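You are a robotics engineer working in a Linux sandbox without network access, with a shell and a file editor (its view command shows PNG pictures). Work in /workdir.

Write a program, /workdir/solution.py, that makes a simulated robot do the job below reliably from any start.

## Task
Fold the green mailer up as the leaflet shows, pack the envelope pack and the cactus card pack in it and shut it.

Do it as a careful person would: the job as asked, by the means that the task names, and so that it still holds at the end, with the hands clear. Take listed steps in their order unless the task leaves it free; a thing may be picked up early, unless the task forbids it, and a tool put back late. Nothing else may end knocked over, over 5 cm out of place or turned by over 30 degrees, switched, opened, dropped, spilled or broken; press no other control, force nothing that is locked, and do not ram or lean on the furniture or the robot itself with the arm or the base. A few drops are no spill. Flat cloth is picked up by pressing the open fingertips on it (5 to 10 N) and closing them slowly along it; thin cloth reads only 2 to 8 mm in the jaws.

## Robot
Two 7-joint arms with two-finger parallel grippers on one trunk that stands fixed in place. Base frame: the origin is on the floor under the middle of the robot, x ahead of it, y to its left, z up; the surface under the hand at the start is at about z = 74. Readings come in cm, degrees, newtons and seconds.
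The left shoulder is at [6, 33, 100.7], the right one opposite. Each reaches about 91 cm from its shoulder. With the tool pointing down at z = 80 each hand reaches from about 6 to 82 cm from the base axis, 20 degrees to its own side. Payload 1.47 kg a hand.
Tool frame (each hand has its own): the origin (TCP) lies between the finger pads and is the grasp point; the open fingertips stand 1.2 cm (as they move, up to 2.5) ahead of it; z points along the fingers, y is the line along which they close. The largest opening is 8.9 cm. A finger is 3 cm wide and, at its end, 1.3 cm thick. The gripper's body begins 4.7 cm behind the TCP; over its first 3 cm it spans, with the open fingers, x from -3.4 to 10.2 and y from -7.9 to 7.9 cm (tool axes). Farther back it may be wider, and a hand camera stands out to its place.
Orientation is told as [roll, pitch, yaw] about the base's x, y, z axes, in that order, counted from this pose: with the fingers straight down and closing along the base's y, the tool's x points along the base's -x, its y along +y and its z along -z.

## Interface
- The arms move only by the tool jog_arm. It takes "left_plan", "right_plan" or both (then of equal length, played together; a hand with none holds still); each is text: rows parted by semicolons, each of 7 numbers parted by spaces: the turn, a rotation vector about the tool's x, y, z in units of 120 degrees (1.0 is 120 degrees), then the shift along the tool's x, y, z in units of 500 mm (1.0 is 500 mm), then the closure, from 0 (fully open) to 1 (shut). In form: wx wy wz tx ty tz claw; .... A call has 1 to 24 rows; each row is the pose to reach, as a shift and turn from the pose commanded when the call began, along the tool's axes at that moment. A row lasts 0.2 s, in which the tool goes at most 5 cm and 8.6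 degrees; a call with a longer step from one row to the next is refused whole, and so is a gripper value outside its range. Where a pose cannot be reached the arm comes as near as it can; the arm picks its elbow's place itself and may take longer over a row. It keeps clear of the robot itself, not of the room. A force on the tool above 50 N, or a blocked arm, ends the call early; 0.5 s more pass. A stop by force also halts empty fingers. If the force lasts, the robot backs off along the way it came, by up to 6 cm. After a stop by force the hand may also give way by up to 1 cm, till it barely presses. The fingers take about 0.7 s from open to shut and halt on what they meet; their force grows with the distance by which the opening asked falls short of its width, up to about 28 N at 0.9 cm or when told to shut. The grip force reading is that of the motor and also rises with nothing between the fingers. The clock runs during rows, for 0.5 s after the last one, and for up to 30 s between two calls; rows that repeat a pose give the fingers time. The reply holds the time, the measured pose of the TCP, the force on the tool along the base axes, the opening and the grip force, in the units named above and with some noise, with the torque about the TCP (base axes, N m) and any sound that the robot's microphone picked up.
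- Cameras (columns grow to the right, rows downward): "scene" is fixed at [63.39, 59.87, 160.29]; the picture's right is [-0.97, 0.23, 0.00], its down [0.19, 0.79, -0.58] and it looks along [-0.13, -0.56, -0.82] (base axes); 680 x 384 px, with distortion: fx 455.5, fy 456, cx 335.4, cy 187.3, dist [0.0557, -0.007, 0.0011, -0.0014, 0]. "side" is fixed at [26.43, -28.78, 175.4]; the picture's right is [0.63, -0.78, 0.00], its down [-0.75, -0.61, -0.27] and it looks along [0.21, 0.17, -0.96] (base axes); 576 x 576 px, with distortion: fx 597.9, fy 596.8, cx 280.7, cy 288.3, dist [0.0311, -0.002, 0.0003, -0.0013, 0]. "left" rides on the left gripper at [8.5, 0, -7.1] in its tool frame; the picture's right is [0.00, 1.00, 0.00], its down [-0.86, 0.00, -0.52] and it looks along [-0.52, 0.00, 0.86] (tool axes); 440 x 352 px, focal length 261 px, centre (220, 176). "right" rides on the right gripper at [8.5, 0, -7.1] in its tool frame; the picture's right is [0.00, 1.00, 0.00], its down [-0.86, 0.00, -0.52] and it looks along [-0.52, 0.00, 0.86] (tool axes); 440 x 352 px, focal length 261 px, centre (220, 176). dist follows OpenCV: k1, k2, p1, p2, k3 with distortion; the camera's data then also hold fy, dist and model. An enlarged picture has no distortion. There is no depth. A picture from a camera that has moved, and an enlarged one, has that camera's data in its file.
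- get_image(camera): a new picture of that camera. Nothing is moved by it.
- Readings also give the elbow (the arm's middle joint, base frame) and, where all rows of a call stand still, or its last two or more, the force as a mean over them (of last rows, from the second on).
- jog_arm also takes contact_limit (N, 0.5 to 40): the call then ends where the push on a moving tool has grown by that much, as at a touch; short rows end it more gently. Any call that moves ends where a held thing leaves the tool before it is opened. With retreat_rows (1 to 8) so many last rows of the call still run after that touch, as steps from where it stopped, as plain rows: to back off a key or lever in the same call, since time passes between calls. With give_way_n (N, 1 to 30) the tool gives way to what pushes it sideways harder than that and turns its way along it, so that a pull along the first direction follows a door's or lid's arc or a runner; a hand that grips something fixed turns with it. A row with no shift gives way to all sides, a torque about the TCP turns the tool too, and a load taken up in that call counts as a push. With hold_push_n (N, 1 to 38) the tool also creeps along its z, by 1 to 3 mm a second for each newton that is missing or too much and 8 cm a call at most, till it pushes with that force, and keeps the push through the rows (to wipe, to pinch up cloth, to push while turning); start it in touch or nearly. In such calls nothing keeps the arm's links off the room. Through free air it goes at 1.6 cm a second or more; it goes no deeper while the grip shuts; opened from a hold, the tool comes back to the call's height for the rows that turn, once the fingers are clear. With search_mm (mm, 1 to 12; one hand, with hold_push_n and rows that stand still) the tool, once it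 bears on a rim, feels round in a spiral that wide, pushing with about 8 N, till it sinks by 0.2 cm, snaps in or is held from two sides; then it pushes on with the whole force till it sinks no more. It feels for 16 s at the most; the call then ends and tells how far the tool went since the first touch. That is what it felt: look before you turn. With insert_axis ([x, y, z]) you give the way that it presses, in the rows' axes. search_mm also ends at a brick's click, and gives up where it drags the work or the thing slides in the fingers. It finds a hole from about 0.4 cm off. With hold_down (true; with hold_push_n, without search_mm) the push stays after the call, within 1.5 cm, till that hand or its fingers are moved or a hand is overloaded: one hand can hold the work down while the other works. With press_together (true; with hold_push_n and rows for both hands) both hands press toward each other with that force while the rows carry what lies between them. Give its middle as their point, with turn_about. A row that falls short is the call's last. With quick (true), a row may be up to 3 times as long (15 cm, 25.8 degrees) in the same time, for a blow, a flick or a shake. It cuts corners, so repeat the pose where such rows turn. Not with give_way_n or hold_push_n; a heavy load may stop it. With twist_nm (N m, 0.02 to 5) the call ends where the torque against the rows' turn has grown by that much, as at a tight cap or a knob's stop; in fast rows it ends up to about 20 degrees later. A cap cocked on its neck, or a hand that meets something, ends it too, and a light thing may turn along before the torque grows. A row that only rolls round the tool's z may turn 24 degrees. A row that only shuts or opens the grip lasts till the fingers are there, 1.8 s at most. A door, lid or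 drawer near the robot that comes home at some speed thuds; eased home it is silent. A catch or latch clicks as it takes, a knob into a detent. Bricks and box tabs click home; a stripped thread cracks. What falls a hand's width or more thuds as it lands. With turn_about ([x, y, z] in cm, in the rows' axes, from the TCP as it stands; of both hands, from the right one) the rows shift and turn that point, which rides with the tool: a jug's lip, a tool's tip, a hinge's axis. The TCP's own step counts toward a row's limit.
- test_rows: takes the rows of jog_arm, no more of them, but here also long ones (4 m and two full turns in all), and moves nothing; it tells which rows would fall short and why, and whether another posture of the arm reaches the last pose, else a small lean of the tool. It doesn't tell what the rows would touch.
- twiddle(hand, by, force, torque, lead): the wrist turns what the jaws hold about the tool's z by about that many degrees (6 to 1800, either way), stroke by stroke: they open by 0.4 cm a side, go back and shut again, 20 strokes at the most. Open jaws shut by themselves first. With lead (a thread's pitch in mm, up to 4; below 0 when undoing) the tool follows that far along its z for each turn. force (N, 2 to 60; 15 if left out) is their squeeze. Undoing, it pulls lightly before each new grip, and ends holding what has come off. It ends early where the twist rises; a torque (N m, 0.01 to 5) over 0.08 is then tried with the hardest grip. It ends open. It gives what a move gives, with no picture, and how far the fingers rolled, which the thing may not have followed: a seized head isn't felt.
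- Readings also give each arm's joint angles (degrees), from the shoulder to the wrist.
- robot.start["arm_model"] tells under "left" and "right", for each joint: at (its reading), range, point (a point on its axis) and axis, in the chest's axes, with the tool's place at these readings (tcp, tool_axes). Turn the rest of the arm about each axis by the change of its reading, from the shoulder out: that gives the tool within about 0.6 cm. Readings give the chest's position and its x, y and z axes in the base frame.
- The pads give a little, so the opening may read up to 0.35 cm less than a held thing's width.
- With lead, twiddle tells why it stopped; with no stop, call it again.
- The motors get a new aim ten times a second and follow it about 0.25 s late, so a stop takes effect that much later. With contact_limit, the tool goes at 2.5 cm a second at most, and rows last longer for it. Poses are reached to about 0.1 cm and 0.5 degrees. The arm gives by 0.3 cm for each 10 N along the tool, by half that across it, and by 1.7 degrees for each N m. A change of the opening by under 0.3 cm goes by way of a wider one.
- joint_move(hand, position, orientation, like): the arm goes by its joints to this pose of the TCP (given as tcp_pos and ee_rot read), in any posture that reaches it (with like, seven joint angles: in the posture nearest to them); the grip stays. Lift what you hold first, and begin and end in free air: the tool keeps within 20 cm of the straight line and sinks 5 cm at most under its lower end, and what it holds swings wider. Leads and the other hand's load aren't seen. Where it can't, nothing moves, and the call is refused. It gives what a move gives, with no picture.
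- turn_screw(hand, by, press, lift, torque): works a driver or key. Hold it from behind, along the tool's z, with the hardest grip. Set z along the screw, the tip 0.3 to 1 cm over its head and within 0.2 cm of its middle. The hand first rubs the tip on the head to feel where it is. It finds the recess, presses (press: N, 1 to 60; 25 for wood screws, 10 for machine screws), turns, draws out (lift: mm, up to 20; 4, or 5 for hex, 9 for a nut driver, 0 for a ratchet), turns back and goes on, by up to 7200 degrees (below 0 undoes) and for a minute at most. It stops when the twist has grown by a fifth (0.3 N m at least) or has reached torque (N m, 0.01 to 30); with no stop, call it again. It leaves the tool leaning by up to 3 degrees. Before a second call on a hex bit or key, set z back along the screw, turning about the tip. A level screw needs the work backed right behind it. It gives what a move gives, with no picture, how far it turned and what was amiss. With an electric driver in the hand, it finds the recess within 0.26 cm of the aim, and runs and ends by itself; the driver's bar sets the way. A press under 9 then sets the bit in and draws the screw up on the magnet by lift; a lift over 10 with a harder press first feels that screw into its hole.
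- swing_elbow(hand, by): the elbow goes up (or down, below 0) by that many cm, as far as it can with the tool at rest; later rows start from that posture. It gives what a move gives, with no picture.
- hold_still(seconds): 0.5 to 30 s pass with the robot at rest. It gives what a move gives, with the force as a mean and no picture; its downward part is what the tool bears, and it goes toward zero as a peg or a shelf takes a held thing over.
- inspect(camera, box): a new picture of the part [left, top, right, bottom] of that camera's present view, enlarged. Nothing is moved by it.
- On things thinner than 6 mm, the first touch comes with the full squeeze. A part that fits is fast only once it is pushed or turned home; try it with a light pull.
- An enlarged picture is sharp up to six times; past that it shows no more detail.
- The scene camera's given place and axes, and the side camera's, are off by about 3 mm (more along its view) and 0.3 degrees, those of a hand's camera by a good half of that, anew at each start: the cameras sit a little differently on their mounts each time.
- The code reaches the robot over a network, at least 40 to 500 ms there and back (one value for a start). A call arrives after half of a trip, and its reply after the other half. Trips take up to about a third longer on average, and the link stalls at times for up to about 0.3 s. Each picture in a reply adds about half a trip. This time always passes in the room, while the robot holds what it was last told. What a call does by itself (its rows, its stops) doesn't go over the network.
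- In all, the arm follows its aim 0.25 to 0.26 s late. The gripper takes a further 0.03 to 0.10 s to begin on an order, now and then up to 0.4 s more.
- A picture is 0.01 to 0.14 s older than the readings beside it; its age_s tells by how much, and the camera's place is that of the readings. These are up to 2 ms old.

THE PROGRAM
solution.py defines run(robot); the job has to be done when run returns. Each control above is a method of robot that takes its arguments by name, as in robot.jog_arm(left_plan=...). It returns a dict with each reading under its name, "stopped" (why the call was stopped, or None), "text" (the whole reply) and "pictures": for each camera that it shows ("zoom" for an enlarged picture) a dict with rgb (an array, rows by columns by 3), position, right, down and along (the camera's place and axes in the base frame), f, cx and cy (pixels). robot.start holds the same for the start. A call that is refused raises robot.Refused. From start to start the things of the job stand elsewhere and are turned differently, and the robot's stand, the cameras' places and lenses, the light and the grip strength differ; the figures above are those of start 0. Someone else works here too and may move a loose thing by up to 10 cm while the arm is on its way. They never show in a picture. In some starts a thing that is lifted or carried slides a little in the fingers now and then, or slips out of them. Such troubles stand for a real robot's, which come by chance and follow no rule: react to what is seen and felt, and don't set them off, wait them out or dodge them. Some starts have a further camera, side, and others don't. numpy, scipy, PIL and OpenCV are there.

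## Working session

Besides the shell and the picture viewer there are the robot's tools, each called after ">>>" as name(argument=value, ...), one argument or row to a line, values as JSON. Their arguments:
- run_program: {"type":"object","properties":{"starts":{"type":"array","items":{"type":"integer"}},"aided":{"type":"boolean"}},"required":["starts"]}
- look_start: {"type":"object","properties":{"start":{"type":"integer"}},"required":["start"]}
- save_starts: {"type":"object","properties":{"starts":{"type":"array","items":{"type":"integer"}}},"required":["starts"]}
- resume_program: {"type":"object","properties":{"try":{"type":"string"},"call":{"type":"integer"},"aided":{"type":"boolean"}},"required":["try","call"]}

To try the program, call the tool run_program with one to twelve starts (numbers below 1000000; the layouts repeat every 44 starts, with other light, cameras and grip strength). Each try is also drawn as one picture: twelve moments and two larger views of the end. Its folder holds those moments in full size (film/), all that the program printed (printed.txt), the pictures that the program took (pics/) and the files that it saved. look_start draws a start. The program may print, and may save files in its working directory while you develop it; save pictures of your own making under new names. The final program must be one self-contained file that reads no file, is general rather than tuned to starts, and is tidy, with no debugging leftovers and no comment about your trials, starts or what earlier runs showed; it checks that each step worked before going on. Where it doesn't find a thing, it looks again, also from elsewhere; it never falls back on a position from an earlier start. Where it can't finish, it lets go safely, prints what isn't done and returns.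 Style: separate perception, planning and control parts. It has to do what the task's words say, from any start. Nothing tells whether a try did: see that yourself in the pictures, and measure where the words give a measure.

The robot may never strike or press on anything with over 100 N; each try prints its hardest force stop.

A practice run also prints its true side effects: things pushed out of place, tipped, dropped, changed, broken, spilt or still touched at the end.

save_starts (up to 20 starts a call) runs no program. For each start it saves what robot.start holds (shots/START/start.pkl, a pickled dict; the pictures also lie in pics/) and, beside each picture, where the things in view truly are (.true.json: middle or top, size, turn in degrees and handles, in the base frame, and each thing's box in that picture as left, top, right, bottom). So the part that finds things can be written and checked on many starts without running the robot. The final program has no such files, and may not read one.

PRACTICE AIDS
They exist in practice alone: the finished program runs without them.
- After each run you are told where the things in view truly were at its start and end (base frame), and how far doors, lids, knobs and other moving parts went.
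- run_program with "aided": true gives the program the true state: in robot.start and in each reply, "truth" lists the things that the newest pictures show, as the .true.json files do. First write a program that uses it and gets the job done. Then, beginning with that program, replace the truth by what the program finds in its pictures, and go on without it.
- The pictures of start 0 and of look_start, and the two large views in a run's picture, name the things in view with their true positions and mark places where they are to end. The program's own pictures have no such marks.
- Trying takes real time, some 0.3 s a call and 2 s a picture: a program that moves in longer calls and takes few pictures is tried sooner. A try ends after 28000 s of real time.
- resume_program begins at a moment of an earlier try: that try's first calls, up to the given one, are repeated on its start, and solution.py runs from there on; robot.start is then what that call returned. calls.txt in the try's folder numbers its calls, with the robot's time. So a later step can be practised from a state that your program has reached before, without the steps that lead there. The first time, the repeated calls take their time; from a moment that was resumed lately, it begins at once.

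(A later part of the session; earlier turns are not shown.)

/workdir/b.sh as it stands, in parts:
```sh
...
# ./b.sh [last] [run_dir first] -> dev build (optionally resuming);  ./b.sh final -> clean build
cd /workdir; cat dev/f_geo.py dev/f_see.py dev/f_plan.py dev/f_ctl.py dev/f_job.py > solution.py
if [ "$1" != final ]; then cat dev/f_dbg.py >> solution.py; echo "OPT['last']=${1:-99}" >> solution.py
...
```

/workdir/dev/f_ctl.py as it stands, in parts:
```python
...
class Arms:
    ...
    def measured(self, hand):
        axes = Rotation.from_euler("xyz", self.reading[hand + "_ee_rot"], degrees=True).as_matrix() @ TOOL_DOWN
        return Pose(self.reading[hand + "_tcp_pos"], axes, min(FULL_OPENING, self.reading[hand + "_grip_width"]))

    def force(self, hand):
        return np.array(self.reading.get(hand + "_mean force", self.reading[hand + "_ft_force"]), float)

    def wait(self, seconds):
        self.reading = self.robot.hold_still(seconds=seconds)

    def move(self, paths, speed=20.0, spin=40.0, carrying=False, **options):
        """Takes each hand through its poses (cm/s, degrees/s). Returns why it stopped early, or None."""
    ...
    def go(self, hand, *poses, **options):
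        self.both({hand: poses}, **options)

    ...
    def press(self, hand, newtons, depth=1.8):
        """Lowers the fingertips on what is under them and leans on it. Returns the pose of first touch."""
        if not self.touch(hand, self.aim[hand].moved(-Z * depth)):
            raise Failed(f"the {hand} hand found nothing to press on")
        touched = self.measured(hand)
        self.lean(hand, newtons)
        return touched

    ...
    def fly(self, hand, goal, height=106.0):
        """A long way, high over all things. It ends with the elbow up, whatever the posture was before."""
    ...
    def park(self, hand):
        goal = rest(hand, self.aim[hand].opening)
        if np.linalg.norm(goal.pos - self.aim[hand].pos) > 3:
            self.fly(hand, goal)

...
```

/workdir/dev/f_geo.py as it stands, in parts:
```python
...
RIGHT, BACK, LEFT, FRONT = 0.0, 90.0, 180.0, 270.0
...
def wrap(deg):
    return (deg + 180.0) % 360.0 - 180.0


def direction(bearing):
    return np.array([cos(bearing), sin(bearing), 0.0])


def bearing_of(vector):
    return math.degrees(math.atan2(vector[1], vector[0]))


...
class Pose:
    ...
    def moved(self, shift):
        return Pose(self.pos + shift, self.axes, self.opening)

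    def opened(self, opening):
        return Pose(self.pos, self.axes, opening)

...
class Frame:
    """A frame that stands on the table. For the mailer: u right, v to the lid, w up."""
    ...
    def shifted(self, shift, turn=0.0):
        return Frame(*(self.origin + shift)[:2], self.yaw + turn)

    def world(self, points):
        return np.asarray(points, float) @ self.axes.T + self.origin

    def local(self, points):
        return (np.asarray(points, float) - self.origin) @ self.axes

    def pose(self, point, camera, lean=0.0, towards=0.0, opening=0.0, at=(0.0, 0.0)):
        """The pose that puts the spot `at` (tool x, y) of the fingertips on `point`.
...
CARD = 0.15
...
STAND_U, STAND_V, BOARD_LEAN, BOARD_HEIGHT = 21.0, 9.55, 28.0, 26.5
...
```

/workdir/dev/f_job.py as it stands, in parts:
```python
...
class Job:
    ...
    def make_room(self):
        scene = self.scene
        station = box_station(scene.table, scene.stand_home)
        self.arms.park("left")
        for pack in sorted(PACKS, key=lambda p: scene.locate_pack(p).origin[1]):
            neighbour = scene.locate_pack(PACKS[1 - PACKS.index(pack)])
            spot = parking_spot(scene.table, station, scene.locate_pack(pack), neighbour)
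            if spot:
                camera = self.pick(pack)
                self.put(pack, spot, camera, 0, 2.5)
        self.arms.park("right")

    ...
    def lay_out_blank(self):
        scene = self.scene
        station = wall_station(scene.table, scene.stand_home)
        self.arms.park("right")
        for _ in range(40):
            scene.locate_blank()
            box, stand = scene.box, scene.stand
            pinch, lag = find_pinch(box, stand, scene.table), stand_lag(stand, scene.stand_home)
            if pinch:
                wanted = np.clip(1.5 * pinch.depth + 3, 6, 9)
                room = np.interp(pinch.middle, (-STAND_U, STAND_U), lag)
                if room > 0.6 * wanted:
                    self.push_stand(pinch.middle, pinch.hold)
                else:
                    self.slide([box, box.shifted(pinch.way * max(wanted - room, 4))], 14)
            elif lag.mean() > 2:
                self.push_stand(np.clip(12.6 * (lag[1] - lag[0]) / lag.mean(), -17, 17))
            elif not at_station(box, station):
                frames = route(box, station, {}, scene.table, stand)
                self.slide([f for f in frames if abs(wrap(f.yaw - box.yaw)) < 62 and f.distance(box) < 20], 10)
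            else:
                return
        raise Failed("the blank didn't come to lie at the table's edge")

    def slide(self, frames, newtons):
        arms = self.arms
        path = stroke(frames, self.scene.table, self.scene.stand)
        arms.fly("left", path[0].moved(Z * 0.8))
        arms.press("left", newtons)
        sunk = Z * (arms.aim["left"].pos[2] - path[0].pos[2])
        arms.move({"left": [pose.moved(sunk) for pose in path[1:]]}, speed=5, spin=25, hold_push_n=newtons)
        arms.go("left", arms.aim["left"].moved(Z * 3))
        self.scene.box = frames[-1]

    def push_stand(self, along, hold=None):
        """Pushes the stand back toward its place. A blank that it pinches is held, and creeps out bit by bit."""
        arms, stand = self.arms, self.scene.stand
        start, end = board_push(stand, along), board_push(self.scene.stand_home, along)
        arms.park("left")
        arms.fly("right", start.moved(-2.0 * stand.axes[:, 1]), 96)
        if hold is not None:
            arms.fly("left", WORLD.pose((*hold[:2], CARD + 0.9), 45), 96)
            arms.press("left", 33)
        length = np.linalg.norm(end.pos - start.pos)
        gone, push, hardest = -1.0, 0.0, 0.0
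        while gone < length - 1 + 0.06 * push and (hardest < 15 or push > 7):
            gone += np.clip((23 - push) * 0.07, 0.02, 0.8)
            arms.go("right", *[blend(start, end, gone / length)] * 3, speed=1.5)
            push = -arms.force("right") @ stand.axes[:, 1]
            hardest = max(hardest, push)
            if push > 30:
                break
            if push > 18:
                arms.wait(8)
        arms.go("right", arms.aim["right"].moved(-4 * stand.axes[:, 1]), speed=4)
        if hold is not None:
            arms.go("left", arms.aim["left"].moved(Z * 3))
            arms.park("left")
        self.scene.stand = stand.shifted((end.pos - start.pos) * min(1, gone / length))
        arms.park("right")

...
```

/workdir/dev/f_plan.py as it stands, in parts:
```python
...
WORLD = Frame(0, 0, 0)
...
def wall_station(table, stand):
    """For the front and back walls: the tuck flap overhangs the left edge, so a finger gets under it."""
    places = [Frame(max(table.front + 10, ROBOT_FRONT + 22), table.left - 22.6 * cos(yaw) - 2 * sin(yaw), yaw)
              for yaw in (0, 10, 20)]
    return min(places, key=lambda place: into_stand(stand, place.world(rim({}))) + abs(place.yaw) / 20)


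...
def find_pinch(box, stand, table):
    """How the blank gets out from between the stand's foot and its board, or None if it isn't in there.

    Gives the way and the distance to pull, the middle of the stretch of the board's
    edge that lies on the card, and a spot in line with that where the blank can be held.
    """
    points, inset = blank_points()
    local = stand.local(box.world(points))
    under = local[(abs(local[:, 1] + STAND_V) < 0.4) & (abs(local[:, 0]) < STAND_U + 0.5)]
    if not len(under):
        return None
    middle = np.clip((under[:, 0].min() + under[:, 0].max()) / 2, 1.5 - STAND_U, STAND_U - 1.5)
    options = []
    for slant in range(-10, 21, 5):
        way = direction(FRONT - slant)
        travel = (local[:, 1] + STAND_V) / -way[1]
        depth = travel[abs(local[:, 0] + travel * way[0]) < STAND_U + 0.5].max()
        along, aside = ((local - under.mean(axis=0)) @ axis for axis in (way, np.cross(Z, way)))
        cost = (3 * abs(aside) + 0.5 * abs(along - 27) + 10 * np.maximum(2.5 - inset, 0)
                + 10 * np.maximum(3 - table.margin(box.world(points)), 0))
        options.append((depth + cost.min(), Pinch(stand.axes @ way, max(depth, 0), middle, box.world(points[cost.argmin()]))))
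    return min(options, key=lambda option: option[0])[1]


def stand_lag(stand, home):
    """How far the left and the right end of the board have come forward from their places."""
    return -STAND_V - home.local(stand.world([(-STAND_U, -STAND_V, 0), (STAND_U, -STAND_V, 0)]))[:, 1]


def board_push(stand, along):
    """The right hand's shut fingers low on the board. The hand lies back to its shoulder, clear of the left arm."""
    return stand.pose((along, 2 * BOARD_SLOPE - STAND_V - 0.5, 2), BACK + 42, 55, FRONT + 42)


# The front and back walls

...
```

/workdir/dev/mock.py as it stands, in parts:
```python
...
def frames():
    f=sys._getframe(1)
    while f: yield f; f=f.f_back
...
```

>>> run_program(
  starts=[0,1,3,7],
  aided=true,
)

```text
start 0: the program ran to its end; ended at 814 s after 387 calls; force stops 0; side effects: none; picture: runs/047_start0/film.png
truly, at the start (base frame, cm): green mailer middle [51.8, 8.9, 74.2], turned 4.0 degrees; envelope pack middle [59.1, -14.4, 74.8], turned 133.0 degrees; green mailer inside top [51.8, 9.3, 74.3], turned 4.0 degrees; cactus card pack middle [39.2, -22.9, 74.9], turned 137.0 degrees; green mailer left back ear middle [39.8, 16.7, 74.1], turned to 0.1 degrees (shut 90.0, open 0.0); green mailer left outer wall middle [39.8, 7.9, 74.1], turned to 0.3 degrees (shut 90.0, open 0.0); green mailer back wall middle [51.1, 17.7, 74.2], turned to -0.1 degrees (shut 90.0, open 0.0); green mailer left wall top middle [36.5, 7.7, 74.1], turned to 0.1 degrees (shut 90.0, open 0.0); green mailer left inner wall middle [33.4, 7.4, 74.1], turned to 0.1 degrees (shut 90.0, open 0.0); green mailer left lid wing middle [40.0, 25.8, 74.1], turned to 0.3 degrees (shut 90.0, open 0.0); green mailer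 left front ear middle [41.1, -0.7, 74.1], turned to 0.1 degrees (shut 90.0, open 0.0); green mailer lid middle [50.5, 26.4, 74.2], turned to -0.0 degrees (shut 90.0, open 0.0); green mailer front wall middle [52.5, 0.1, 74.2], turned to 0.0 degrees (shut 90.0, open 0.0); green mailer right back ear middle [62.6, 18.4, 74.2], turned to -0.0 degrees (shut 90.0, open 0.0); green mailer right outer wall middle [63.9, 9.8, 74.3], turned to 0.7 degrees (shut 90.0, open 0.0); green mailer right lid wing middle [60.9, 27.4, 74.2], turned to -0.0 degrees (shut 90.0, open 0.0)
truly, at the end (base frame, cm): green mailer middle [50.3, 5.4, 74.1], turned -82.0 degrees; envelope pack middle [50.2, 5.3, 75.0], turned 15.0 degrees; green mailer inside top [50.7, 5.4, 74.2], turned -82.0 degrees; cactus card pack middle [50.5, 5.4, 76.7], turned 20.0 degrees; green mailer left wall top middle [49.1, 14.2, 80.1], turned to 87.6 degrees (shut 90.0, open 0.0); green mailer left front ear middle [45.6, 13.7, 77.2], turned to 89.5 degrees (shut 90.0, open 0.0); green mailer left outer wall middle [49.0, 14.4, 77.1], turned to 89.5 degrees (shut 90.0, open 0.0); green mailer left inner wall middle [49.1, 13.9, 77.2], turned to 91.7 degrees (shut 90.0, open 0.0); green mailer left lid wing middle [49.8, 13.1, 77.7], turned to 103.2 degrees (shut 90.0, open 0.0); green mailer left back ear middle [52.6, 14.6, 77.2], turned to 89.5 degrees (shut 90.0, open 0.0); tea towel middle [50.5, -59.8, 74.1]; green mailer lid middle [51.0, 5.5, 79.9], turned to 97.2 degrees (shut 90.0, open 0.0); green mailer front wall middle [44.3, 4.5, 77.1], turned to 84.8 degrees (shut 90.0, open 0.0)
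truly, parts that move: green mailer left back ear turns from 90 (shut) to 0 (open) degrees: 0.1 at the start, 0.1 to 0.2 on the way, 0.2 at the end; green mailer left outer wall turns from 90 (shut) to 0 (open) degrees: 0.3 at the start, 0.3 to 0.3 on the way, 0.3 at the end; green mailer back wall turns from 90 (shut) to 0 (open) degrees: -0.1 at the start, -0.1 to -0.1 on the way, -0.1 at the end; green mailer left wall top turns from 90 (shut) to 0 (open) degrees: 0.1 at the start, 0.1 to 0.1 on the way, 0.1 at the end; green mailer left inner wall turns from 90 (shut) to 0 (open) degrees: 0.1 at the start, 0.1 to 0.1 on the way, 0.1 at the end; green mailer left lid wing turns from 90 (shut) to 0 (open) degrees: 0.3 at the start, 0.3 to 0.3 on the way, 0.3 at the end; green mailer left front ear turns from 90 (shut) to 0 (open) degrees: 0.1 at the start, 0.1 to 0.1 on the way, 0.1 at the end; green mailer lid turns from 90 (shut) to 0 (open) degrees: -0 at the start, -0 to -0 on the way, -0 at the end
The mailer is folded, packed and shut.

start 1: the program ran to its end; ended at 1480 s after 585 calls; force stops 1, the hardest at 50 N; side effects: none; picture: runs/047_start1/film.png
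truly, at the start (base frame, cm): green mailer middle [53.9, 11.4, 74.2], turned -116.0 degrees; envelope pack middle [64.4, -21.3, 74.8], turned 106.0 degrees; green mailer inside top [54.3, 11.2, 74.3], turned -116.0 degrees; cactus card pack middle [43.5, -22.8, 74.9], turned -164.0 degrees; green mailer front wall middle [46.0, 15.2, 74.2], turned to 0.0 degrees (shut 90.0, open 0.0); green mailer left front ear middle [51.0, 25.4, 74.3], turned to -0.0 degrees (shut 90.0, open 0.0); green mailer right front ear middle [41.1, 4.8, 74.1], turned to 0.4 degrees (shut 90.0, open 0.0); green mailer left outer wall middle [59.2, 22.3, 74.3], turned to -0.1 degrees (shut 90.0, open 0.0); green mailer right outer wall middle [48.7, 0.5, 74.1], turned to 0.5 degrees (shut 90.0, open 0.0); green mailer left wall top middle [60.6, 25.2, 74.3], turned to -0.0 degrees (shut 90.0, open 0.0); green mailer right inner wall middle [45.9, -5.3, 74.1], turned to 0.0 degrees (shut 90.0, open 0.0); green mailer right wall top middle [47.3, -2.5, 74.1], turned to 0.0 degrees (shut 90.0, open 0.0); green mailer left inner wall middle [61.9, 28.0, 74.3], turned to -0.0 degrees (shut 90.0, open 0.0); green mailer back wall middle [61.9, 7.5, 74.2], turned to 0.2 degrees (shut 90.0, open 0.0); green mailer left back ear middle [66.7, 17.9, 74.3], turned to 0.0 degrees (shut 90.0, open 0.0); green mailer right back ear middle [56.8, -2.7, 74.1], turned to 0.5 degrees (shut 90.0, open 0.0)
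truly, at the end (base frame, cm): green mailer middle [49.9, 4.5, 74.1], turned -86.0 degrees; envelope pack middle [49.9, 4.5, 75.0], turned 178.0 degrees; green mailer inside top [50.3, 4.5, 74.2], turned -86.0 degrees; cactus card pack middle [49.9, 4.6, 76.7], turned -2.0 degrees; green mailer left wall top middle [49.3, 13.3, 80.1], turned to 86.1 degrees (shut 90.0, open 0.0); green mailer left front ear middle [45.8, 13.1, 77.1], turned to 89.5 degrees (shut 90.0, open 0.0); green mailer left outer wall middle [49.3, 13.6, 77.1], turned to 89.5 degrees (shut 90.0, open 0.0); green mailer left inner wall middle [49.3, 13.0, 77.2], turned to 93.2 degrees (shut 90.0, open 0.0); green mailer left lid wing middle [49.9, 12.2, 77.7], turned to 103.2 degrees (shut 90.0, open 0.0); green mailer left back ear middle [52.8, 13.6, 77.2], turned to 89.5 degrees (shut 90.0, open 0.0); tea towel middle [55.5, -59.8, 74.1]
truly, parts that move: green mailer front wall turns from 90 (shut) to 0 (open) degrees: 0 at the start, 0 to 0 on the way, 0 at the end; green mailer left front ear turns from 90 (shut) to 0 (open) degrees: -0 at the start, -0 to -0 on the way, -0 at the end; green mailer right front ear turns from 90 (shut) to 0 (open) degrees: 0.4 at the start, 0.4 to 0.4 on the way, 0.4 at the end; green mailer left outer wall turns from 90 (shut) to 0 (open) degrees: -0.1 at the start, -0.1 to -0.1 on the way, -0.1 at the end; green mailer right outer wall turns from 90 (shut) to 0 (open) degrees: 0.5 at the start, 0.5 to 0.5 on the way, 0.5 at the end; green mailer left wall top turns from 90 (shut) to 0 (open) degrees: -0 at the start, -0 to -0 on the way, -0 at the end; green mailer right inner wall turns from 90 (shut) to 0 (open) degrees: 0 at the start, 0 to 0 on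 the way, 0 at the end; green mailer right wall top turns from 90 (shut) to 0 (open) degrees: 0 at the start, 0 to 0 on the way, 0 at the end
The mailer is folded, packed and shut.

start 3: the program ran to its end; ended at 302 s after 154 calls; force stops 2, the hardest at 50 N; side effects: none; picture: runs/047_start3/film.png
truly, at the start (base frame, cm): green mailer middle [60.2, 31.1, 74.2], turned -116.0 degrees; envelope pack middle [47.6, -1.7, 74.8], turned 79.0 degrees; green mailer inside top [60.5, 30.9, 74.3], turned -116.0 degrees; cactus card pack middle [57.2, -13.8, 74.9], turned -152.0 degrees; green mailer front wall middle [52.2, 34.9, 74.2], turned to 0.1 degrees (shut 90.0, open 0.0); green mailer right inner wall middle [52.1, 14.4, 74.1], turned to 0.1 degrees (shut 90.0, open 0.0); green mailer left front ear middle [57.4, 45.1, 74.3], turned to -0.0 degrees (shut 90.0, open 0.0); green mailer right front ear middle [47.4, 24.6, 74.1], turned to 0.7 degrees (shut 90.0, open 0.0); green mailer right wall top middle [53.5, 17.3, 74.1], turned to 0.2 degrees (shut 90.0, open 0.0); green mailer left outer wall middle [65.5, 41.9, 74.2], turned to -1.2 degrees (shut 90.0, open 0.0); green mailer right outer wall middle [54.9, 20.2, 74.1], turned to 0.5 degrees (shut 90.0, open 0.0); green mailer right back ear middle [63.0, 17.0, 74.1], turned to 0.6 degrees (shut 90.0, open 0.0); green mailer left wall top middle [66.9, 44.8, 74.2], turned to -0.2 degrees (shut 90.0, open 0.0); green mailer left inner wall middle [68.3, 47.7, 74.2], turned to -0.0 degrees (shut 90.0, open 0.0); mailer leaflet middle [82.3, -6.9, 87.3], turned -98.0 degrees; green mailer back wall middle [68.1, 27.2, 74.2], turned to -0.0 degrees (shut 90.0, open 0.0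)
truly, at the end (base frame, cm): green mailer middle [58.7, 36.1, 74.3], turned -126.0 degrees; envelope pack middle [47.0, -26.7, 74.8], turned 80.0 degrees; green mailer inside top [59.0, 35.9, 74.4], turned -126.0 degrees; cactus card pack middle [59.9, -26.6, 74.9], turned -152.0 degrees; green mailer right front ear middle [45.0, 31.9, 74.1], turned to 1.3 degrees (shut 90.0, open 0.0); green mailer front wall middle [51.5, 41.3, 74.3], turned to 0.0 degrees (shut 90.0, open 0.0); green mailer right outer wall middle [51.7, 26.3, 74.1], turned to 1.3 degrees (shut 90.0, open 0.0); green mailer right wall top middle [49.8, 23.7, 74.1], turned to 0.0 degrees (shut 90.0, open 0.0); green mailer right inner wall middle [47.9, 21.1, 74.1], turned to 0.1 degrees (shut 90.0, open 0.0); green mailer left front ear middle [58.3, 50.5, 74.6], turned to -0.1 degrees (shut 90.0, open 0.0); green mailer right back ear middle [59.1, 21.8, 74.1], turned to 1.2 degrees (shut 90.0, open 0.0)
truly, parts that move: green mailer front wall turns from 90 (shut) to 0 (open) degrees: 0.1 at the start, 0.1 to 0.1 on the way, 0.1 at the end; green mailer right inner wall turns from 90 (shut) to 0 (open) degrees: 0.1 at the start, 0.1 to 0.1 on the way, 0.1 at the end; green mailer left front ear turns from 90 (shut) to 0 (open) degrees: -0 at the start, -0 to -0 on the way, -0 at the end; green mailer right front ear turns from 90 (shut) to 0 (open) degrees: 0.7 at the start, 0.7 to 0.7 on the way, 0.7 at the end; green mailer right wall top turns from 90 (shut) to 0 (open) degrees: 0.2 at the start, 0.2 to 0.2 on the way, 0.2 at the end; green mailer left outer wall turns from 90 (shut) to 0 (open) degrees: -1.2 at the start, -1.2 to -1.2 on the way, -1.2 at the end; green mailer right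 outer wall turns from 90 (shut) to 0 (open) degrees: 0.5 at the start, 0.5 to 0.5 on the way, 0.5 at the end; green mailer right back ear turns from 90 (shut) to 0 (open) degrees: 0.6 at the start, 0.6 to 0.6 on the way, 0.6 at the end
the blank on: the right arm was stopped: stopped in row 4 (left hand): the force on the tool passed its limit at 50 N (the readings are from after the stop); the commanded pose is now the measured one

start 7: the program ran to its end; ended at 727 s after 365 calls; force stops 0; side effects: none; picture: runs/047_start7/film.png
truly, at the start (base frame, cm): green mailer middle [63.8, 27.3, 74.1], turned 164.0 degrees; envelope pack middle [60.3, -19.0, 74.8], turned 129.0 degrees; green mailer inside top [63.7, 26.9, 74.2], turned 164.0 degrees; cactus card pack middle [45.8, -23.1, 74.9], turned -59.0 degrees; green mailer right back ear middle [50.5, 22.0, 74.1], turned to 0.0 degrees (shut 90.0, open 0.0); green mailer right inner wall middle [46.0, 32.3, 74.1], turned to 0.0 degrees (shut 90.0, open 0.0); green mailer right wall top middle [49.1, 31.4, 74.1], turned to 0.0 degrees (shut 90.0, open 0.0); green mailer right outer wall middle [52.2, 30.6, 74.1], turned to -0.0 degrees (shut 90.0, open 0.0); green mailer right lid wing middle [48.9, 13.0, 74.1], turned to 0.0 degrees (shut 90.0, open 0.0); green mailer tuck flap middle [56.7, 2.2, 74.1], turned to -0.0 degrees (shut 90.0, open 0.0); green mailer back wall middle [61.4, 18.7, 74.1], turned to -0.0 degrees (shut 90.0, open 0.0); green mailer right front ear middle [55.2, 38.7, 74.1], turned to -0.0 degrees (shut 90.0, open 0.0); green mailer lid middle [59.0, 10.3, 74.1], turned to -0.0 degrees (shut 90.0, open 0.0); green mailer front wall middle [66.2, 35.7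, 74.1], turned to 0.0 degrees (shut 90.0, open 0.0)
truly, at the end (base frame, cm): green mailer middle [50.3, 2.9, 74.1], turned -84.0 degrees; envelope pack middle [50.1, 2.5, 75.0], turned 4.0 degrees; green mailer inside top [50.7, 2.9, 74.2], turned -84.0 degrees; cactus card pack middle [50.3, 2.6, 76.7], turned 4.0 degrees; green mailer left wall top middle [49.3, 11.7, 80.1], turned to 86.6 degrees (shut 90.0, open 0.0); green mailer left front ear middle [45.8, 11.3, 77.2], turned to 89.5 degrees (shut 90.0, open 0.0); green mailer left outer wall middle [49.3, 11.9, 77.1], turned to 89.5 degrees (shut 90.0, open 0.0); tea towel middle [55.5, -54.8, 74.1]; green mailer left inner wall middle [49.4, 11.4, 77.2], turned to 92.7 degrees (shut 90.0, open 0.0); green mailer left lid wing middle [49.9, 10.6, 77.7], turned to 103.2 degrees (shut 90.0, open 0.0); green mailer left back ear middle [52.8, 12.1, 77.1], turned to 89.5 degrees (shut 90.0, open 0.0); green mailer right wall top middle [51.2, -5.9, 80.1], turned to 88.1 degrees (shut 90.0, open 0.0); green mailer right front ear middle [47.7, -6.3, 77.2], turned to 89.5 degrees (shut 90.0, open 0.0)
truly, parts that move: green mailer right back ear turns from 90 (shut) to 0 (open) degrees: 0 at the start, 0 to 0 on the way, 0 at the end; green mailer right inner wall turns from 90 (shut) to 0 (open) degrees: 0 at the start, 0 to 0 on the way, 0 at the end; green mailer right wall top turns from 90 (shut) to 0 (open) degrees: 0 at the start, 0 to 0 on the way, -0 at the end; green mailer right outer wall turns from 90 (shut) to 0 (open) degrees: -0 at the start, -0 to -0 on the way, 0 at the end; green mailer right lid wing turns from 90 (shut) to 0 (open) degrees: 0 at the start, 0 to 0 on the way, 0 at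 the end; green mailer tuck flap turns from 90 (shut) to 0 (open) degrees: -0 at the start, -0 to -0 on the way, -0 at the end; green mailer back wall turns from 90 (shut) to 0 (open) degrees: -0 at the start, -0 to -0 on the way, -0 at the end; green mailer right front ear turns from 90 (shut) to 0 (open) degrees: -0 at the start, -0 to -0 on the way, -0 at the end
The mailer is folded, packed and shut.
```

```bash
cd /workdir; sed -n '/#### 2/,$p' runs/047_start3/log.txt | cut -c1-170 | grep -v "fit call" | awk 'NR<14 || NR%4==0 || /\*|!!|stop|REF/' | head -60
```

```text
#### 2 laying out the blank call 34 t=50
  * stand err(-0.18,0.02|-0.1) 82.2,-6.9|-98
  * pinch way 152 depth 8.3 mid -19.0 hold [51.5 26.2 74. ]
39 58s slide:1059 L(0.1,-0.3,0.9)w8.9 GM(62.3,32.3,74.2|-122/1) 
40 59s slide:1060 L(0.2,0.1,0.2)w8.9F(1,-1,2)q-0,35,1,106,-2,39,-29 stopped in row 6 (left hand): the force on the tool changed by as much as was asked; the commanded pos
45 66s slide:1062 L(0.1,-1.3,0.1)w8.9F(1,-1,3)q-2,30,2,114,-1,35,-31 GM(60.6,33.0,74.2|-120) stopped in row 8 (left hand): the force on the tool passed its limit at 50 N 
46 67s slide:1063 L(0.2,-1.3,2.9)w8.9 
  * stand err(-0.87,1.36|1.2) 81.5,-5.5|-97
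  * pinch way 153 depth 8.3 mid -19.0 hold [50.2 27.1 74. ]
53 79s slide:1060 L(0.3,8.9,0.3)w8.9q4,45,0,87,-0,47,-26 GM(61.1,33.3,74.2|-121/1) stopped in row 6 (left hand): the force on the tool changed by as much as was asked; th
59 89s slide:1062 L(0.2,8.3,0.0)w8.9F(0,6,12) GM(53.7,36.0,74.1|-114) 
60 89s slide:1063 L(0.1,8.3,1.9)w8.9 GM(53.0,36.0,74.2|-114/1) 
  * stand err(-4.70,6.98|6.6) 77.7,0.1|-91
  * pinch way 159 depth 8.4 mid -18.8 hold [43.4 29.  74. ]
71 107s push_stan:1074 L(11.0,-6.2,0.2)w0.0q5,7,1,149,-0,25,51 GM(53.5,36.3,74.2|-115/1) stopped in row 6 (left hand): the force on the tool changed by as much as was ask
78 119s push_stan:1079 L(10.9,-6.1,0.2)w0.0F(1,1,24) R(8.8,21.6,2.2)w0.0F(2,-14,7) 
82 131s push_stan:1079 L(11.1,-6.5,0.3)w0.0F(-1,8,20) R(8.9,21.9,2.3)w0.0F(3,-18,8) 
86 151s push_stan:1085 L(11.3,-7.2,0.3)w0.0F(-1,9,19) R(8.8,22.2,2.4)w0.0F(3,-18,9) GM(56.2,35.4,74.2|-118/1) ML(81.6,-0.8,87.3|-87) 
90 164s push_stan:1079 L(11.2,-7.8,0.3)w0.0F(-1,9,18) R(8.8,22.4,2.3)w0.0F(2,-17,8) 
94 176s push_stan:1079 L(11.5,-8.3,0.3)w0.0F(-2,9,19) R(8.7,22.5,2.3)w0.0F(3,-20,8) 
98 196s push_stan:1085 L(11.5,-9.7,0.3)w0.0F(-1,9,19) R(9.0,22.8,2.4)w0.0F(4,-16,8) GM(58.6,34.2,74.3|-119/1) ML(85.8,-1.1,87.3|-80) 
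102 208s push_stan:1079 L(11.8,-10.2,0.3)w0.0F(-1,9,19) R(8.9,23.1,2.6)w0.0F(2,-15,7) 
106 221s push_stan:1088 L(12.2,-11.7,1.8)w0.0 
  * stand err(-0.01,-0.29|-0.6) 86.9,-2.4|-81
  * pinch way 169 depth 9.9 mid -19.4 hold [48.3 20.1 74. ]
118 243s slide:1060 L(0.4,8.7,0.4)w8.9q3,46,0,86,-1,47,-30 stopped in row 6 (left hand): the force on the tool changed by as much as was asked; the commanded pose now lie
125 255s slide:1063 L(0.4,7.8,1.9)w8.9 GM(53.5,34.7,74.3|-117/1) 
  * stand err(-4.73,3.32|4.1) 82.2,1.2|-76
  * pinch way 174 depth 10.0 mid -19.1 hold [43.3 20.  74. ]
132 265s push_stan:1071 R(9.3,19.9,20.5)w0.0 ML(82.6,1.2,87.3|-76) 
136 272s push_stan:1074 L(19.7,-1.9,0.1)w0.0q18,9,1,145,-0,26,65 stopped in row 6 (left hand): the force on the tool changed by as much as was asked; the commanded pose n
140 279s push_stan:1079 L(19.5,-1.7,0.2)w0.0F(2,-11,30) R(8.4,20.8,1.8)w0.0 ML(83.1,1.4,87.3|-75) 
144 285s push_stan:1079 L(19.9,-2.5,0.2)w0.0F(1,-1,2)q18,10,1,144,-0,25,64 R(8.2,20.9,2.3)w0.0q16,70,41,74,43,-14,-82 GM(56.9,35.3,74.3|-122/1) ML(84.6,0.9,87.3|-75) stop
!!!! both:747 < go:750 < push_stand:1079 < lay_out_blank:1044 Failed('the right arm was stopped: stopped in row 4 (left hand): the force on the tool passed its limit at 5
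147 289s hands_off:981 R(8.7,20.7,2.5)w2.5 GM(57.8,35.6,74.3|-123/1) 
Not done from laying out the blank on: the right arm was stopped: stopped in row 4 (left hand): the force on the tool passed its limit at 50 N (the readings are from afte
```

View /workdir/runs/047_start1/film.png

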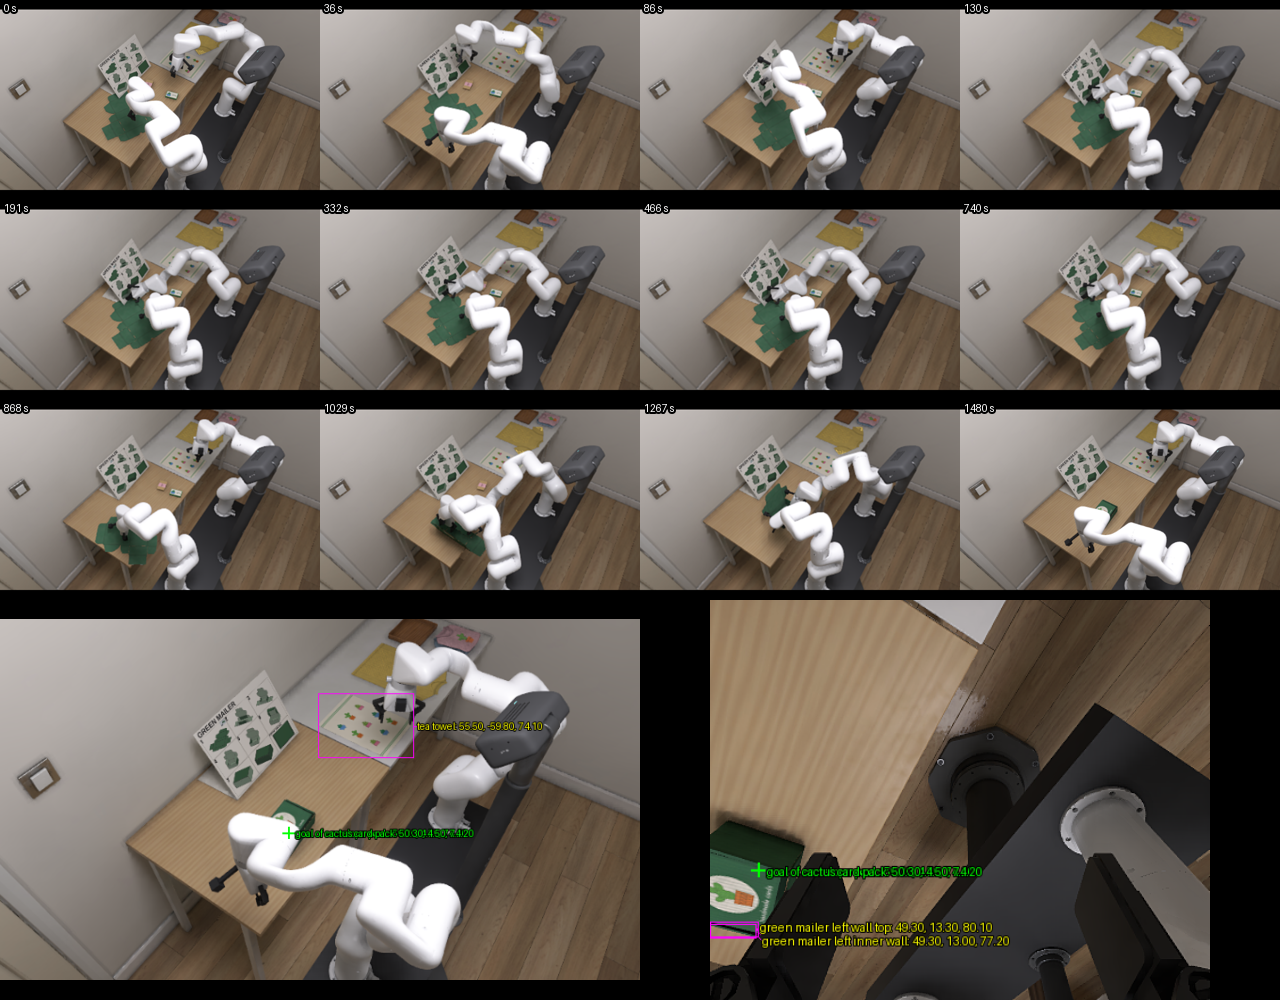

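```bash
cd /workdir && for s in 0 1; do echo == $s; sed -n '/#### 2/,/#### 3/p' runs/047_start$s/log.txt | cut -c1-135 | grep -v "fit call\|was asked\|slide:1063 L([^)]*)w8.9 $" | awk '/push_stan/{n++; if(n%6==0 || /stop/) print; next} {print}' | head -60; done; sed -n '/#### 2/,/#### 3/p' runs/047_start7/log.txt | grep "slide:1062" | cut -c1-100
```

```text
== 0
#### 2 laying out the blank call 34 t=58
  * stand err(0.17,0.20|-0.3) 78.8,-15.0|-86
  * pinch way 164 depth 3.0 mid -19.5 hold [42.5 12.7 74. ]
40 70s slide:1060 L(0.0,9.1,0.2)w8.9q16,22,2,127,-2,30,114 stopped in row 6 (left hand): the force on the tool changed by as much as wa
44 78s slide:1062 L(-1.6,9.6,-0.0)w8.9F(5,-3,14) GM(46.1,10.5,74.1|6) 
  * stand err(-4.44,3.40|4.4) 74.2,-11.8|-82
  * pinch way 168 depth 3.9 mid -19.5 hold [35.7 12.6 74. ]
56 98s push_stan:1074 L(-9.7,3.0,0.2)w0.0q32,4,2,152,-0,24,80 stopped in row 6 (left hand): the force on the tool changed by as much as
63 110s push_stan:1079 L(-9.7,3.1,0.2)w0.0F(4,1,24) R(16.2,-6.4,2.1)w0.0F(-15,4,5) 
69 134s push_stan:1079 L(-9.7,3.0,0.1)w0.0F(9,-2,20) R(16.9,-6.6,2.1)w0.0F(-23,5,9) 
75 164s push_stan:1085 L(-9.7,3.0,0.1)w0.0F(10,-2,20) R(17.6,-6.7,2.3)w0.0F(-17,7,7) 
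81 180s push_stan:1089 L(-10.3,3.3,29.4)w0.0 ML(78.3,-12.8,87.3|-84) 
  * stand err(0.06,0.12|-0.1) 78.4,-12.7|-84
  * pinch way 166 depth 0.5 mid -19.5 hold [40.7 13.9 74. ]
92 201s slide:1060 L(-0.1,9.0,0.3)w8.9q16,14,3,141,-2,25,117 stopped in row 5 (left hand): the force on the tool changed by as much as 
97 209s slide:1062 L(-0.6,9.0,0.1)w8.9F(5,-2,12) GM(41.9,11.8,74.1|7) 
98 210s slide:1063 L(-0.8,9.2,1.4)w8.9q17,4,3,153,-0,24,117 GM(41.3,11.9,74.1|6) stopped in row 1 (left hand): the held thing left the 
  * stand err(0.03,0.07|-0.1) 78.3,-12.7|-84
106 224s slide:1060 L(-0.3,9.1,0.2)w8.9q16,7,3,152,-1,21,116 stopped in row 5 (left hand): the force on the tool changed by as much as 
109 229s slide:1062 L(-0.3,9.2,0.1)w8.9F(-1,-3,10) GM(40.2,16.8,74.1|0) 
  * stand err(-0.16,0.16|-0.0) 78.1,-12.6|-84
#### 3 raising the back wall call 114 t=236
== 1
#### 2 laying out the blank call 34 t=58
  * stand err(-0.19,0.06|0.0) 84.1,-19.0|-90
  * pinch way 170 depth 6.8 mid -16.3 hold [47.7  1.7 74. ]
40 69s slide:1060 L(0.0,9.1,0.3)w8.9q24,43,1,90,-1,46,-1 stopped in row 5 (left hand): the force on the tool changed by as much as was 
46 81s slide:1062 L(0.1,8.5,0.1)w8.9F(-2,7,15) GM(44.9,12.0,74.1|-110) 
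47 82s slide:1063 L(0.2,8.5,1.8)w8.9 GM(44.1,12.2,74.2|-109) 
  * stand err(-6.83,4.53|6.7) 77.5,-14.6|-83
  * pinch way 172 depth 6.5 mid -16.4 hold [39.5  4.2 74. ]
58 104s push_stan:1074 L(9.0,-1.8,0.3)w0.0q41,16,0,135,0,29,85 stopped in row 6 (left hand): the force on the tool changed by as much a
66 119s push_stan:1079 L(9.1,-1.6,0.2)w0.0F(-3,5,21) R(3.2,25.0,1.9)w0.0F(4,-17,5) 
72 150s push_stan:1085 L(9.1,-1.8,0.2)w0.0F(-3,10,18) R(3.1,25.2,1.9)w0.0F(4,-20,7) 
78 181s push_stan:1085 L(9.1,-2.1,0.2)w0.0F(-2,10,18) R(3.2,25.4,2.0)w0.0F(4,-20,6) GM(45.6,11.6,74.2|-109) 
84 211s push_stan:1085 L(9.2,-2.3,0.2)w0.0F(-2,10,18) R(3.3,25.6,2.0)w0.0F(4,-20,7) 
90 242s push_stan:1085 L(9.2,-2.8,0.2)w0.0F(-2,10,17) R(3.3,25.7,2.1)w0.0F(3,-20,7) 
96 266s push_stan:1079 L(9.5,-3.7,0.2)w0.0F(0,8,18) R(3.6,26.1,2.2)w0.0F(2,-19,6) 
102 297s push_stan:1085 L(10.1,-4.7,0.1)w0.0F(-1,8,19) R(4.0,26.6,2.4)w0.0F(4,-16,9) 
108 320s push_stan:1085 L(10.3,-5.3,0.1)w0.0F(-1,8,18) R(4.3,27.1,2.6)w0.0F(5,-18,12) GM(49.0,11.6,74.3|-110/2) 
114 344s push_stan:1085 L(10.4,-5.7,0.2)w0.0F(-1,9,18) R(4.4,27.4,2.6)w0.0F(5,-19,13) GM(49.6,11.5,74.3|-110/2) 
120 375s push_stan:1085 L(10.7,-6.2,0.1)w0.0F(-2,9,18) R(4.6,27.6,2.7)w0.0F(3,-16,12) 
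  * stand err(-0.22,0.07|0.1) 83.4,-16.5|-87
  * pinch way 173 depth 4.9 mid -16.9 hold [45.9  3.2 74. ]
134 399s slide:1060 L(-0.0,9.0,0.3)w8.9q25,37,-0,103,-0,41,5 stopped in row 5 (left hand): the force on the tool changed by as much as 
139 409s slide:1062 L(0.1,8.6,0.1)w8.9F(-1,5,14) GM(42.2,12.1,74.1|-106) 
140 410s slide:1063 L(-0.3,8.2,2.1)w8.8 GM(41.7,12.1,74.2|-106/1) 
  * stand err(-6.03,3.20|5.3) 77.6,-13.4|-82
  * pinch way 173 depth 4.8 mid -17.0 hold [38.5  5.3 74. ]
151 430s push_stan:1074 L(7.5,-1.3,0.2)w0.0q37,14,3,138,-2,28,87 stopped in row 6 (left hand): the force on the tool changed by as much
157 441s push_stan:1079 L(7.7,-1.3,0.1)w0.0F(-4,-7,29) R(2.9,26.1,1.9)w0.0F(2,-7,1) 
163 466s push_stan:1085 L(7.6,-1.5,0.0)w0.0F(-2,9,19) R(2.9,26.5,2.1)w0.0F(2,-18,6) ML(79.6,-13.9,87.3|-81) 
169 489s push_stan:1085 L(7.6,-2.5,0.0)w0.0F(-1,9,20) R(3.0,27.0,2.2)w0.0F(1,-18,6) GM(44.1,11.5,74.2|-106/1) ML(80.8,-14.5,87.3|-81) 
175 513s push_stan:1085 L(7.7,-3.3,0.1)w0.0F(-2,10,19) R(2.9,27.5,2.3)w0.0F(2,-18,6) ML(81.9,-15.0,87.3|-81) 
181 537s push_stan:1085 L(7.8,-4.0,0.1)w0.0F(-2,9,20) R(3.0,27.8,2.2)w0.0F(2,-20,8) GM(45.6,11.2,74.1|-107) 
187 568s push_stan:1085 L(7.8,-4.2,0.1)w0.0F(-1,8,20) R(3.2,28.6,2.2)w0.0F(1,-18,7) 
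193 591s push_stan:1079 L(7.8,-4.3,0.1)w0.0F(-2,10,19) R(2.8,29.2,2.2)w0.0F(1,-19,7) 
199 615s push_stan:1079 L(8.1,-4.9,0.2)w0.0F(-2,8,20) R(2.6,29.7,2.3)w0.0F(1,-16,7) ML(84.1,-17.6,87.3|-86) 
  * stand err(-0.12,0.15|-0.5) 83.8,-17.6|-87
  * pinch way 168 depth 1.7 mid -18.8 hold [46.6  6.2 74. ]
213 641s slide:1060 L(-0.0,8.9,0.3)w8.9F(0,-0,3)q26,33,1,109,-1,38,9 stopped in row 6 (left hand): the force on the tool changed by as 
218 649s slide:1062 L(0.0,8.7,0.2)w8.9F(-1,6,15) GM(42.5,11.4,74.1|-107) 
219 650s slide:1063 L(0.0,8.5,2.0)w8.9 GM(42.0,11.5,74.2|-107/1) 
  * stand err(-4.05,1.90|1.5) 79.8,-15.8|-84
  * pinch way 176 depth 1.6 mid -18.7 hold [41.6  4.2 74. ]
230 670s push_stan:1074 L(7.2,1.8,0.3)w0.0q30,18,9,131,-6,31,88 stopped in row 6 (left hand): the force on the tool changed by as much 
236 682s push_stan:1079 L(7.1,1.8,0.1)w0.0F(-4,-8,29) R(0.9,28.5,2.1)w0.0F(1,-6,2) 
242 699s push_stan:1079 L(7.1,1.7,0.2)w0.0F(-3,9,18) R(1.1,29.3,2.2)w0.0F(7,-22,8) 
248 730s push_stan:1085 L(7.2,1.4,0.2)w0.0F(-3,10,19) R(0.7,29.8,2.5)w0.0F(4,-17,8) 
254 761s push_stan:1085 L(7.4,0.8,0.3)w0.0F(-3,8,20) R(0.8,29.9,2.3)w0.0F(4,-17,7) 
260 784s push_stan:1086 L(7.5,0.6,0.2)w0.0F(-3,6,22) R(3.1,28.1,2.1)w0.0 
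  * stand err(-0.30,0.10|-0.6) 84.2,-17.4|-88
273 809s slide:1060 L(-0.1,17.3,0.3)w8.8q27,42,0,93,-0,45,8 stopped in row 6 (left hand): the force on the tool changed by as much as w
278 818s slide:1062 L(-0.4,17.0,0.2)w8.9F(-0,-0,2)q27,37,-3,102,2,41,20 GM(41.6,11.8,74.1|-101) stopped in row 12 (left hand): the forc
  * stand err(-0.26,0.09|-0.7) 84.2,-17.4|-88
286 832s slide:1060 L(0.0,17.3,0.3)w8.9q26,38,-1,101,1,41,13 stopped in row 5 (left hand): the force on the tool changed by as much as 
291 843s slide:1062 L(-2.6,16.7,0.1)w8.9F(2,2,9) GM(41.3,15.2,74.1|-80) 
292 849s slide:1062 L(-4.9,15.6,-0.0)w8.9F(-4,-2,14) GM(41.4,15.9,74.1|-62) 
293 850s slide:1062 L(-5.5,15.9,0.1)w8.9F(3,-2,9) GM(44.0,17.1,74.1|-57) 
  * stand err(-0.26,-0.07|-0.6) 84.2,-17.6|-88
301 864s slide:1060 L(-0.2,8.9,0.3)w8.9q13,21,0,129,-0,30,47 stopped in row 5 (left hand): the force on the tool changed by as much as 
304 873s slide:1062 L(-0.6,9.0,0.1)w8.9F(3,1,9) GM(43.1,18.5,74.1|-33) 
305 879s slide:1062 L(-0.9,8.8,0.2)w8.9F(0,5,12) GM(40.9,16.6,74.1|-9) 
45 75s slide:1062 L(1.8,8.9,0.1)w8.9F(-4,-1,9) GM(58.0,27.5,74.1|139) 
46 79s slide:1062 L(2.8,8.6,0.3)w8.9F(-4,2,10) GM(55.1,25.1,74.1|122) 
58 101s slide:1062 L(-0.4,-8.2,0.1)w8.9F(0,-3,10) GM(50.3,24.6,74.1|87) 
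59 104s slide:1062 L(-2.2,-7.9,0.1)w8.9F(-2,-3,9) GM(49.6,21.7,74.1|71) 
72 127s slide:1062 L(-0.2,-8.6,0.1)w8.9F(2,-0,10) GM(45.1,23.0,74.1|45) 
73 133s slide:1062 L(-1.3,-8.6,0.1)w8.9F(1,4,12) GM(42.0,20.4,74.1|21) 
74 135s slide:1062 L(-1.3,-9.0,0.1)w8.9F(-1,-3,8) GM(44.3,20.6,74.1|15) 
86 157s slide:1062 L(0.1,-9.1,0.2)w8.9F(-1,-4,9) GM(44.7,21.6,74.1|1) 
```

```bash
cd /workdir && python3 - <<'E'
j=open('dev/f_job.py').read()
a=j.index('            if pinch:\n                wanted'); b=j.index('            elif lag.mean() > 2:')
j=j[:a]+'''            if pinch:
                wanted = np.clip(1.3 * pinch.depth + 3, 6, 9)
                room = min(np.interp(pinch.middle, (-STAND_U, STAND_U), lag), lag.mean() + 1.5)
                if room > 0.6 * wanted:
                    askew = wrap(stand.yaw - home.yaw)
                    self.push_stand(max(pinch.middle - 0.5 - 0.1 * askew, 0.6 - STAND_U), room - 1, pinch.hold)
                else:
                    self.slide([box, carried(box, stand, home.shifted(pinch.way * wanted, -5))], 14)
'''+j[b:]
j=j.replace('''                self.push_stand(np.clip(12.6 * (lag[1] - lag[0]) / lag.mean(), -17, 17))''','''                along = np.clip(12.6 * (lag[1] - lag[0]) / lag.mean(), -17, 17)
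                self.push_stand(along, np.interp(along, (-STAND_U, STAND_U), lag) - 0.5)''')
j=j.replace('''        scene = self.scene
        station = wall_station(scene.table, scene.stand_home)
''','''        scene, home = self.scene, self.scene.stand_home
        station = wall_station(scene.table, home)
''').replace("stand_lag(stand, scene.stand_home)\n            if pinch","stand_lag(stand, home)\n            if pinch")
a=j.index('    def push_stand'); b=j.index('    # The front and back walls')
j=j[:a]+'''    def push_stand(self, along, length, hold=None):
        """Pushes the stand back toward its place. A blank that it pinches is held, and creeps out bit by bit."""
        arms, stand = self.arms, self.scene.stand
        normal, start = stand.axes[:, 1], board_push(stand, along)
        way = stand.local(board_push(self.scene.stand_home, along).pos) - stand.local(start.pos)
        way = stand.axes @ direction(np.clip(bearing_of(way), BACK - 25, BACK + 25))
        arms.park("left")
        arms.fly("right", start.moved(-2 * normal), 96)
        if hold is not None:
            arms.fly("left", WORLD.pose((*hold[:2], CARD + 0.9), 45), 96)
            arms.press("left", 28)
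            arms.move({"left": [arms.aim["left"]] * 6}, hold_push_n=34, hold_down=True)
        gone, push, hardest = -1.0, 0.0, 0.0
        while gone < length + 0.06 * push and (hardest < 15 or 7 < push < 36):
            gone += np.clip((28 - push) * 0.06, 0.02, 0.8)
            if arms.move({"right": [start.moved(gone * way)] * 3}, speed=1.5):
                break
            push = -arms.force("right") @ normal
            hardest = max(hardest, push)
            if push > 23:
                arms.wait(8)
        arms.move({"right": [arms.aim["right"].moved(-4 * normal)]}, speed=3)
        if hold is not None:
            arms.move({"left": [arms.measured("left").opened(0).moved(Z * 3)]}, speed=6)
            arms.park("left")
        self.scene.stand = stand.shifted(way * min(gone, length))
        arms.park("right")

'''+j[b:]
j=j.replace('''        arms.go("left", arms.aim["left"].moved(Z * 3))
        self.scene.box = frames[-1]''','''        arms.go("left", arms.aim["left"].moved(Z * 3), speed=10)
        self.scene.box = frames[-1]''')
open('dev/f_job.py','w').write(j)
p=open('dev/f_plan.py').read()
p=p.replace('''def board_push(''','''def carried(box, stand, goal):
    """Where the blank lies when the stand, which pinches it, has come to that goal."""
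    return Frame(*goal.world(stand.local(box.origin))[:2], box.yaw + goal.yaw - stand.yaw)


def board_push(''')
p=p.replace("options.append((depth + cost.min(), Pinch","options.append((depth + cost.min() + abs(slant) / 20, Pinch")
open('dev/f_plan.py','w').write(p)
E
for s in 0 1 7; do echo == $s; sed -n '/#### 3/,$p' runs/047_start$s/log.txt | grep "####\|\* fit\|!!!!\|REFUS\|reach\|limit" | cut -c1-150 | grep -v "####" | sed 's/  \* fit call//' ; done
```

```text
== 0
 149 v2 s2 err(-0.28,0.06|0.3) q0.014 back 78/78 lid -6/-7 fron 24/24 
 172 v2 s2 err(-0.21,0.26|-0.2) q0.014 back 78/77 lid -7/-7 fron 94/94 lfe -35/-33 rfe -33/-33 
 188 v2 s2 err(0.06,0.03|0.3) q0.004 back 76/75 lid -8/-7 fron 92/90 
 214 v2 s2 err(0.10,0.11|0.4) q0.007 back 68/67 lid -7/-6 rbe 76/75 rfe 75/78 
 240 v2 s2 err(0.17,0.15|0.5) q0.007 back 62/62 lid -6/-6 lbe 78/76 lfe 76/76 
 280 v1 s2 err(-0.26,-0.09|-0.5) q0.030 back 84/84 lid -13/-7 
 308 v2 s2 err(-0.35,0.05|-0.1) q0.028 back 82/85 lid -4/-7 
 342 v2 s2 err(-0.36,0.09|-0.2) q0.031 back 82/85 lid -4/-7 
 383 v2 s2 err(-0.31,0.03|0.2) q0.056 lid 97/97 
== 1
 346 v2 s2 err(-0.13,0.05|0.1) q0.007 back 78/78 lid -5/-4 fron 19/24 
 369 v2 s2 err(0.01,0.17|-0.2) q0.005 back 77/76 lid -4/-4 fron 97/94 lfe -33/-32 rfe -33/-32 
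 385 v2 s2 err(0.09,-0.05|0.2) q0.004 back 76/74 lid -7/-4 fron 92/90 
 411 v2 s2 err(0.02,0.12|0.2) q0.001 back 69/68 lid -5/-4 rbe 80/74 rfe 72/78 
 437 v2 s2 err(0.03,-0.06|0.1) q0.002 back 64/64 lid -5/-4 lbe 77/74 lfe 79/78 
 477 v1 s2 err(-0.16,0.10|-0.2) q0.000 back 83/84 lid -3/-5 
 506 v2 s2 err(-0.32,0.02|-0.1) q0.000 back 82/85 lid -2/-5 
 539 v2 s2 err(-0.15,-0.06|0.3) q0.000 back 83/85 lid -2/-5 
 581 v2 s2 err(-0.28,0.02|-0.1) q0.059 lid 98/97 
== 7
 126 v2 s2 err(0.18,-0.05|0.3) q0.008 back 79/79 lid -7/-8 fron 29/28 
 149 v2 s2 err(-0.03,0.21|0.3) q0.008 back 78/78 lid -7/-8 fron 91/92 lfe -27/-24 rfe -26/-24 
 165 v2 s2 err(0.18,-0.10|0.0) q0.004 back 77/76 lid -10/-8 fron 92/90 
 191 v2 s2 err(0.06,-0.08|-0.2) q0.001 back 70/69 lid -8/-8 rbe 75/74 rfe 79/77 
 217 v2 s2 err(0.20,-0.15|-0.2) q0.002 back 64/64 lid -7/-8 lbe 74/74 lfe 73/77 
 257 v1 s2 err(-0.04,-0.18|-0.3) q0.000 back 85/86 lid -7/-8 
 285 v2 s2 err(-0.23,-0.07|-0.3) q0.000 back 81/84 lid -5/-8 
 318 v2 s2 err(-0.09,-0.09|-0.7) q0.003 back 82/84 lid -6/-8 
 361 v2 s2 err(-0.21,-0.04|-0.5) q0.057 lid 98/97 
```

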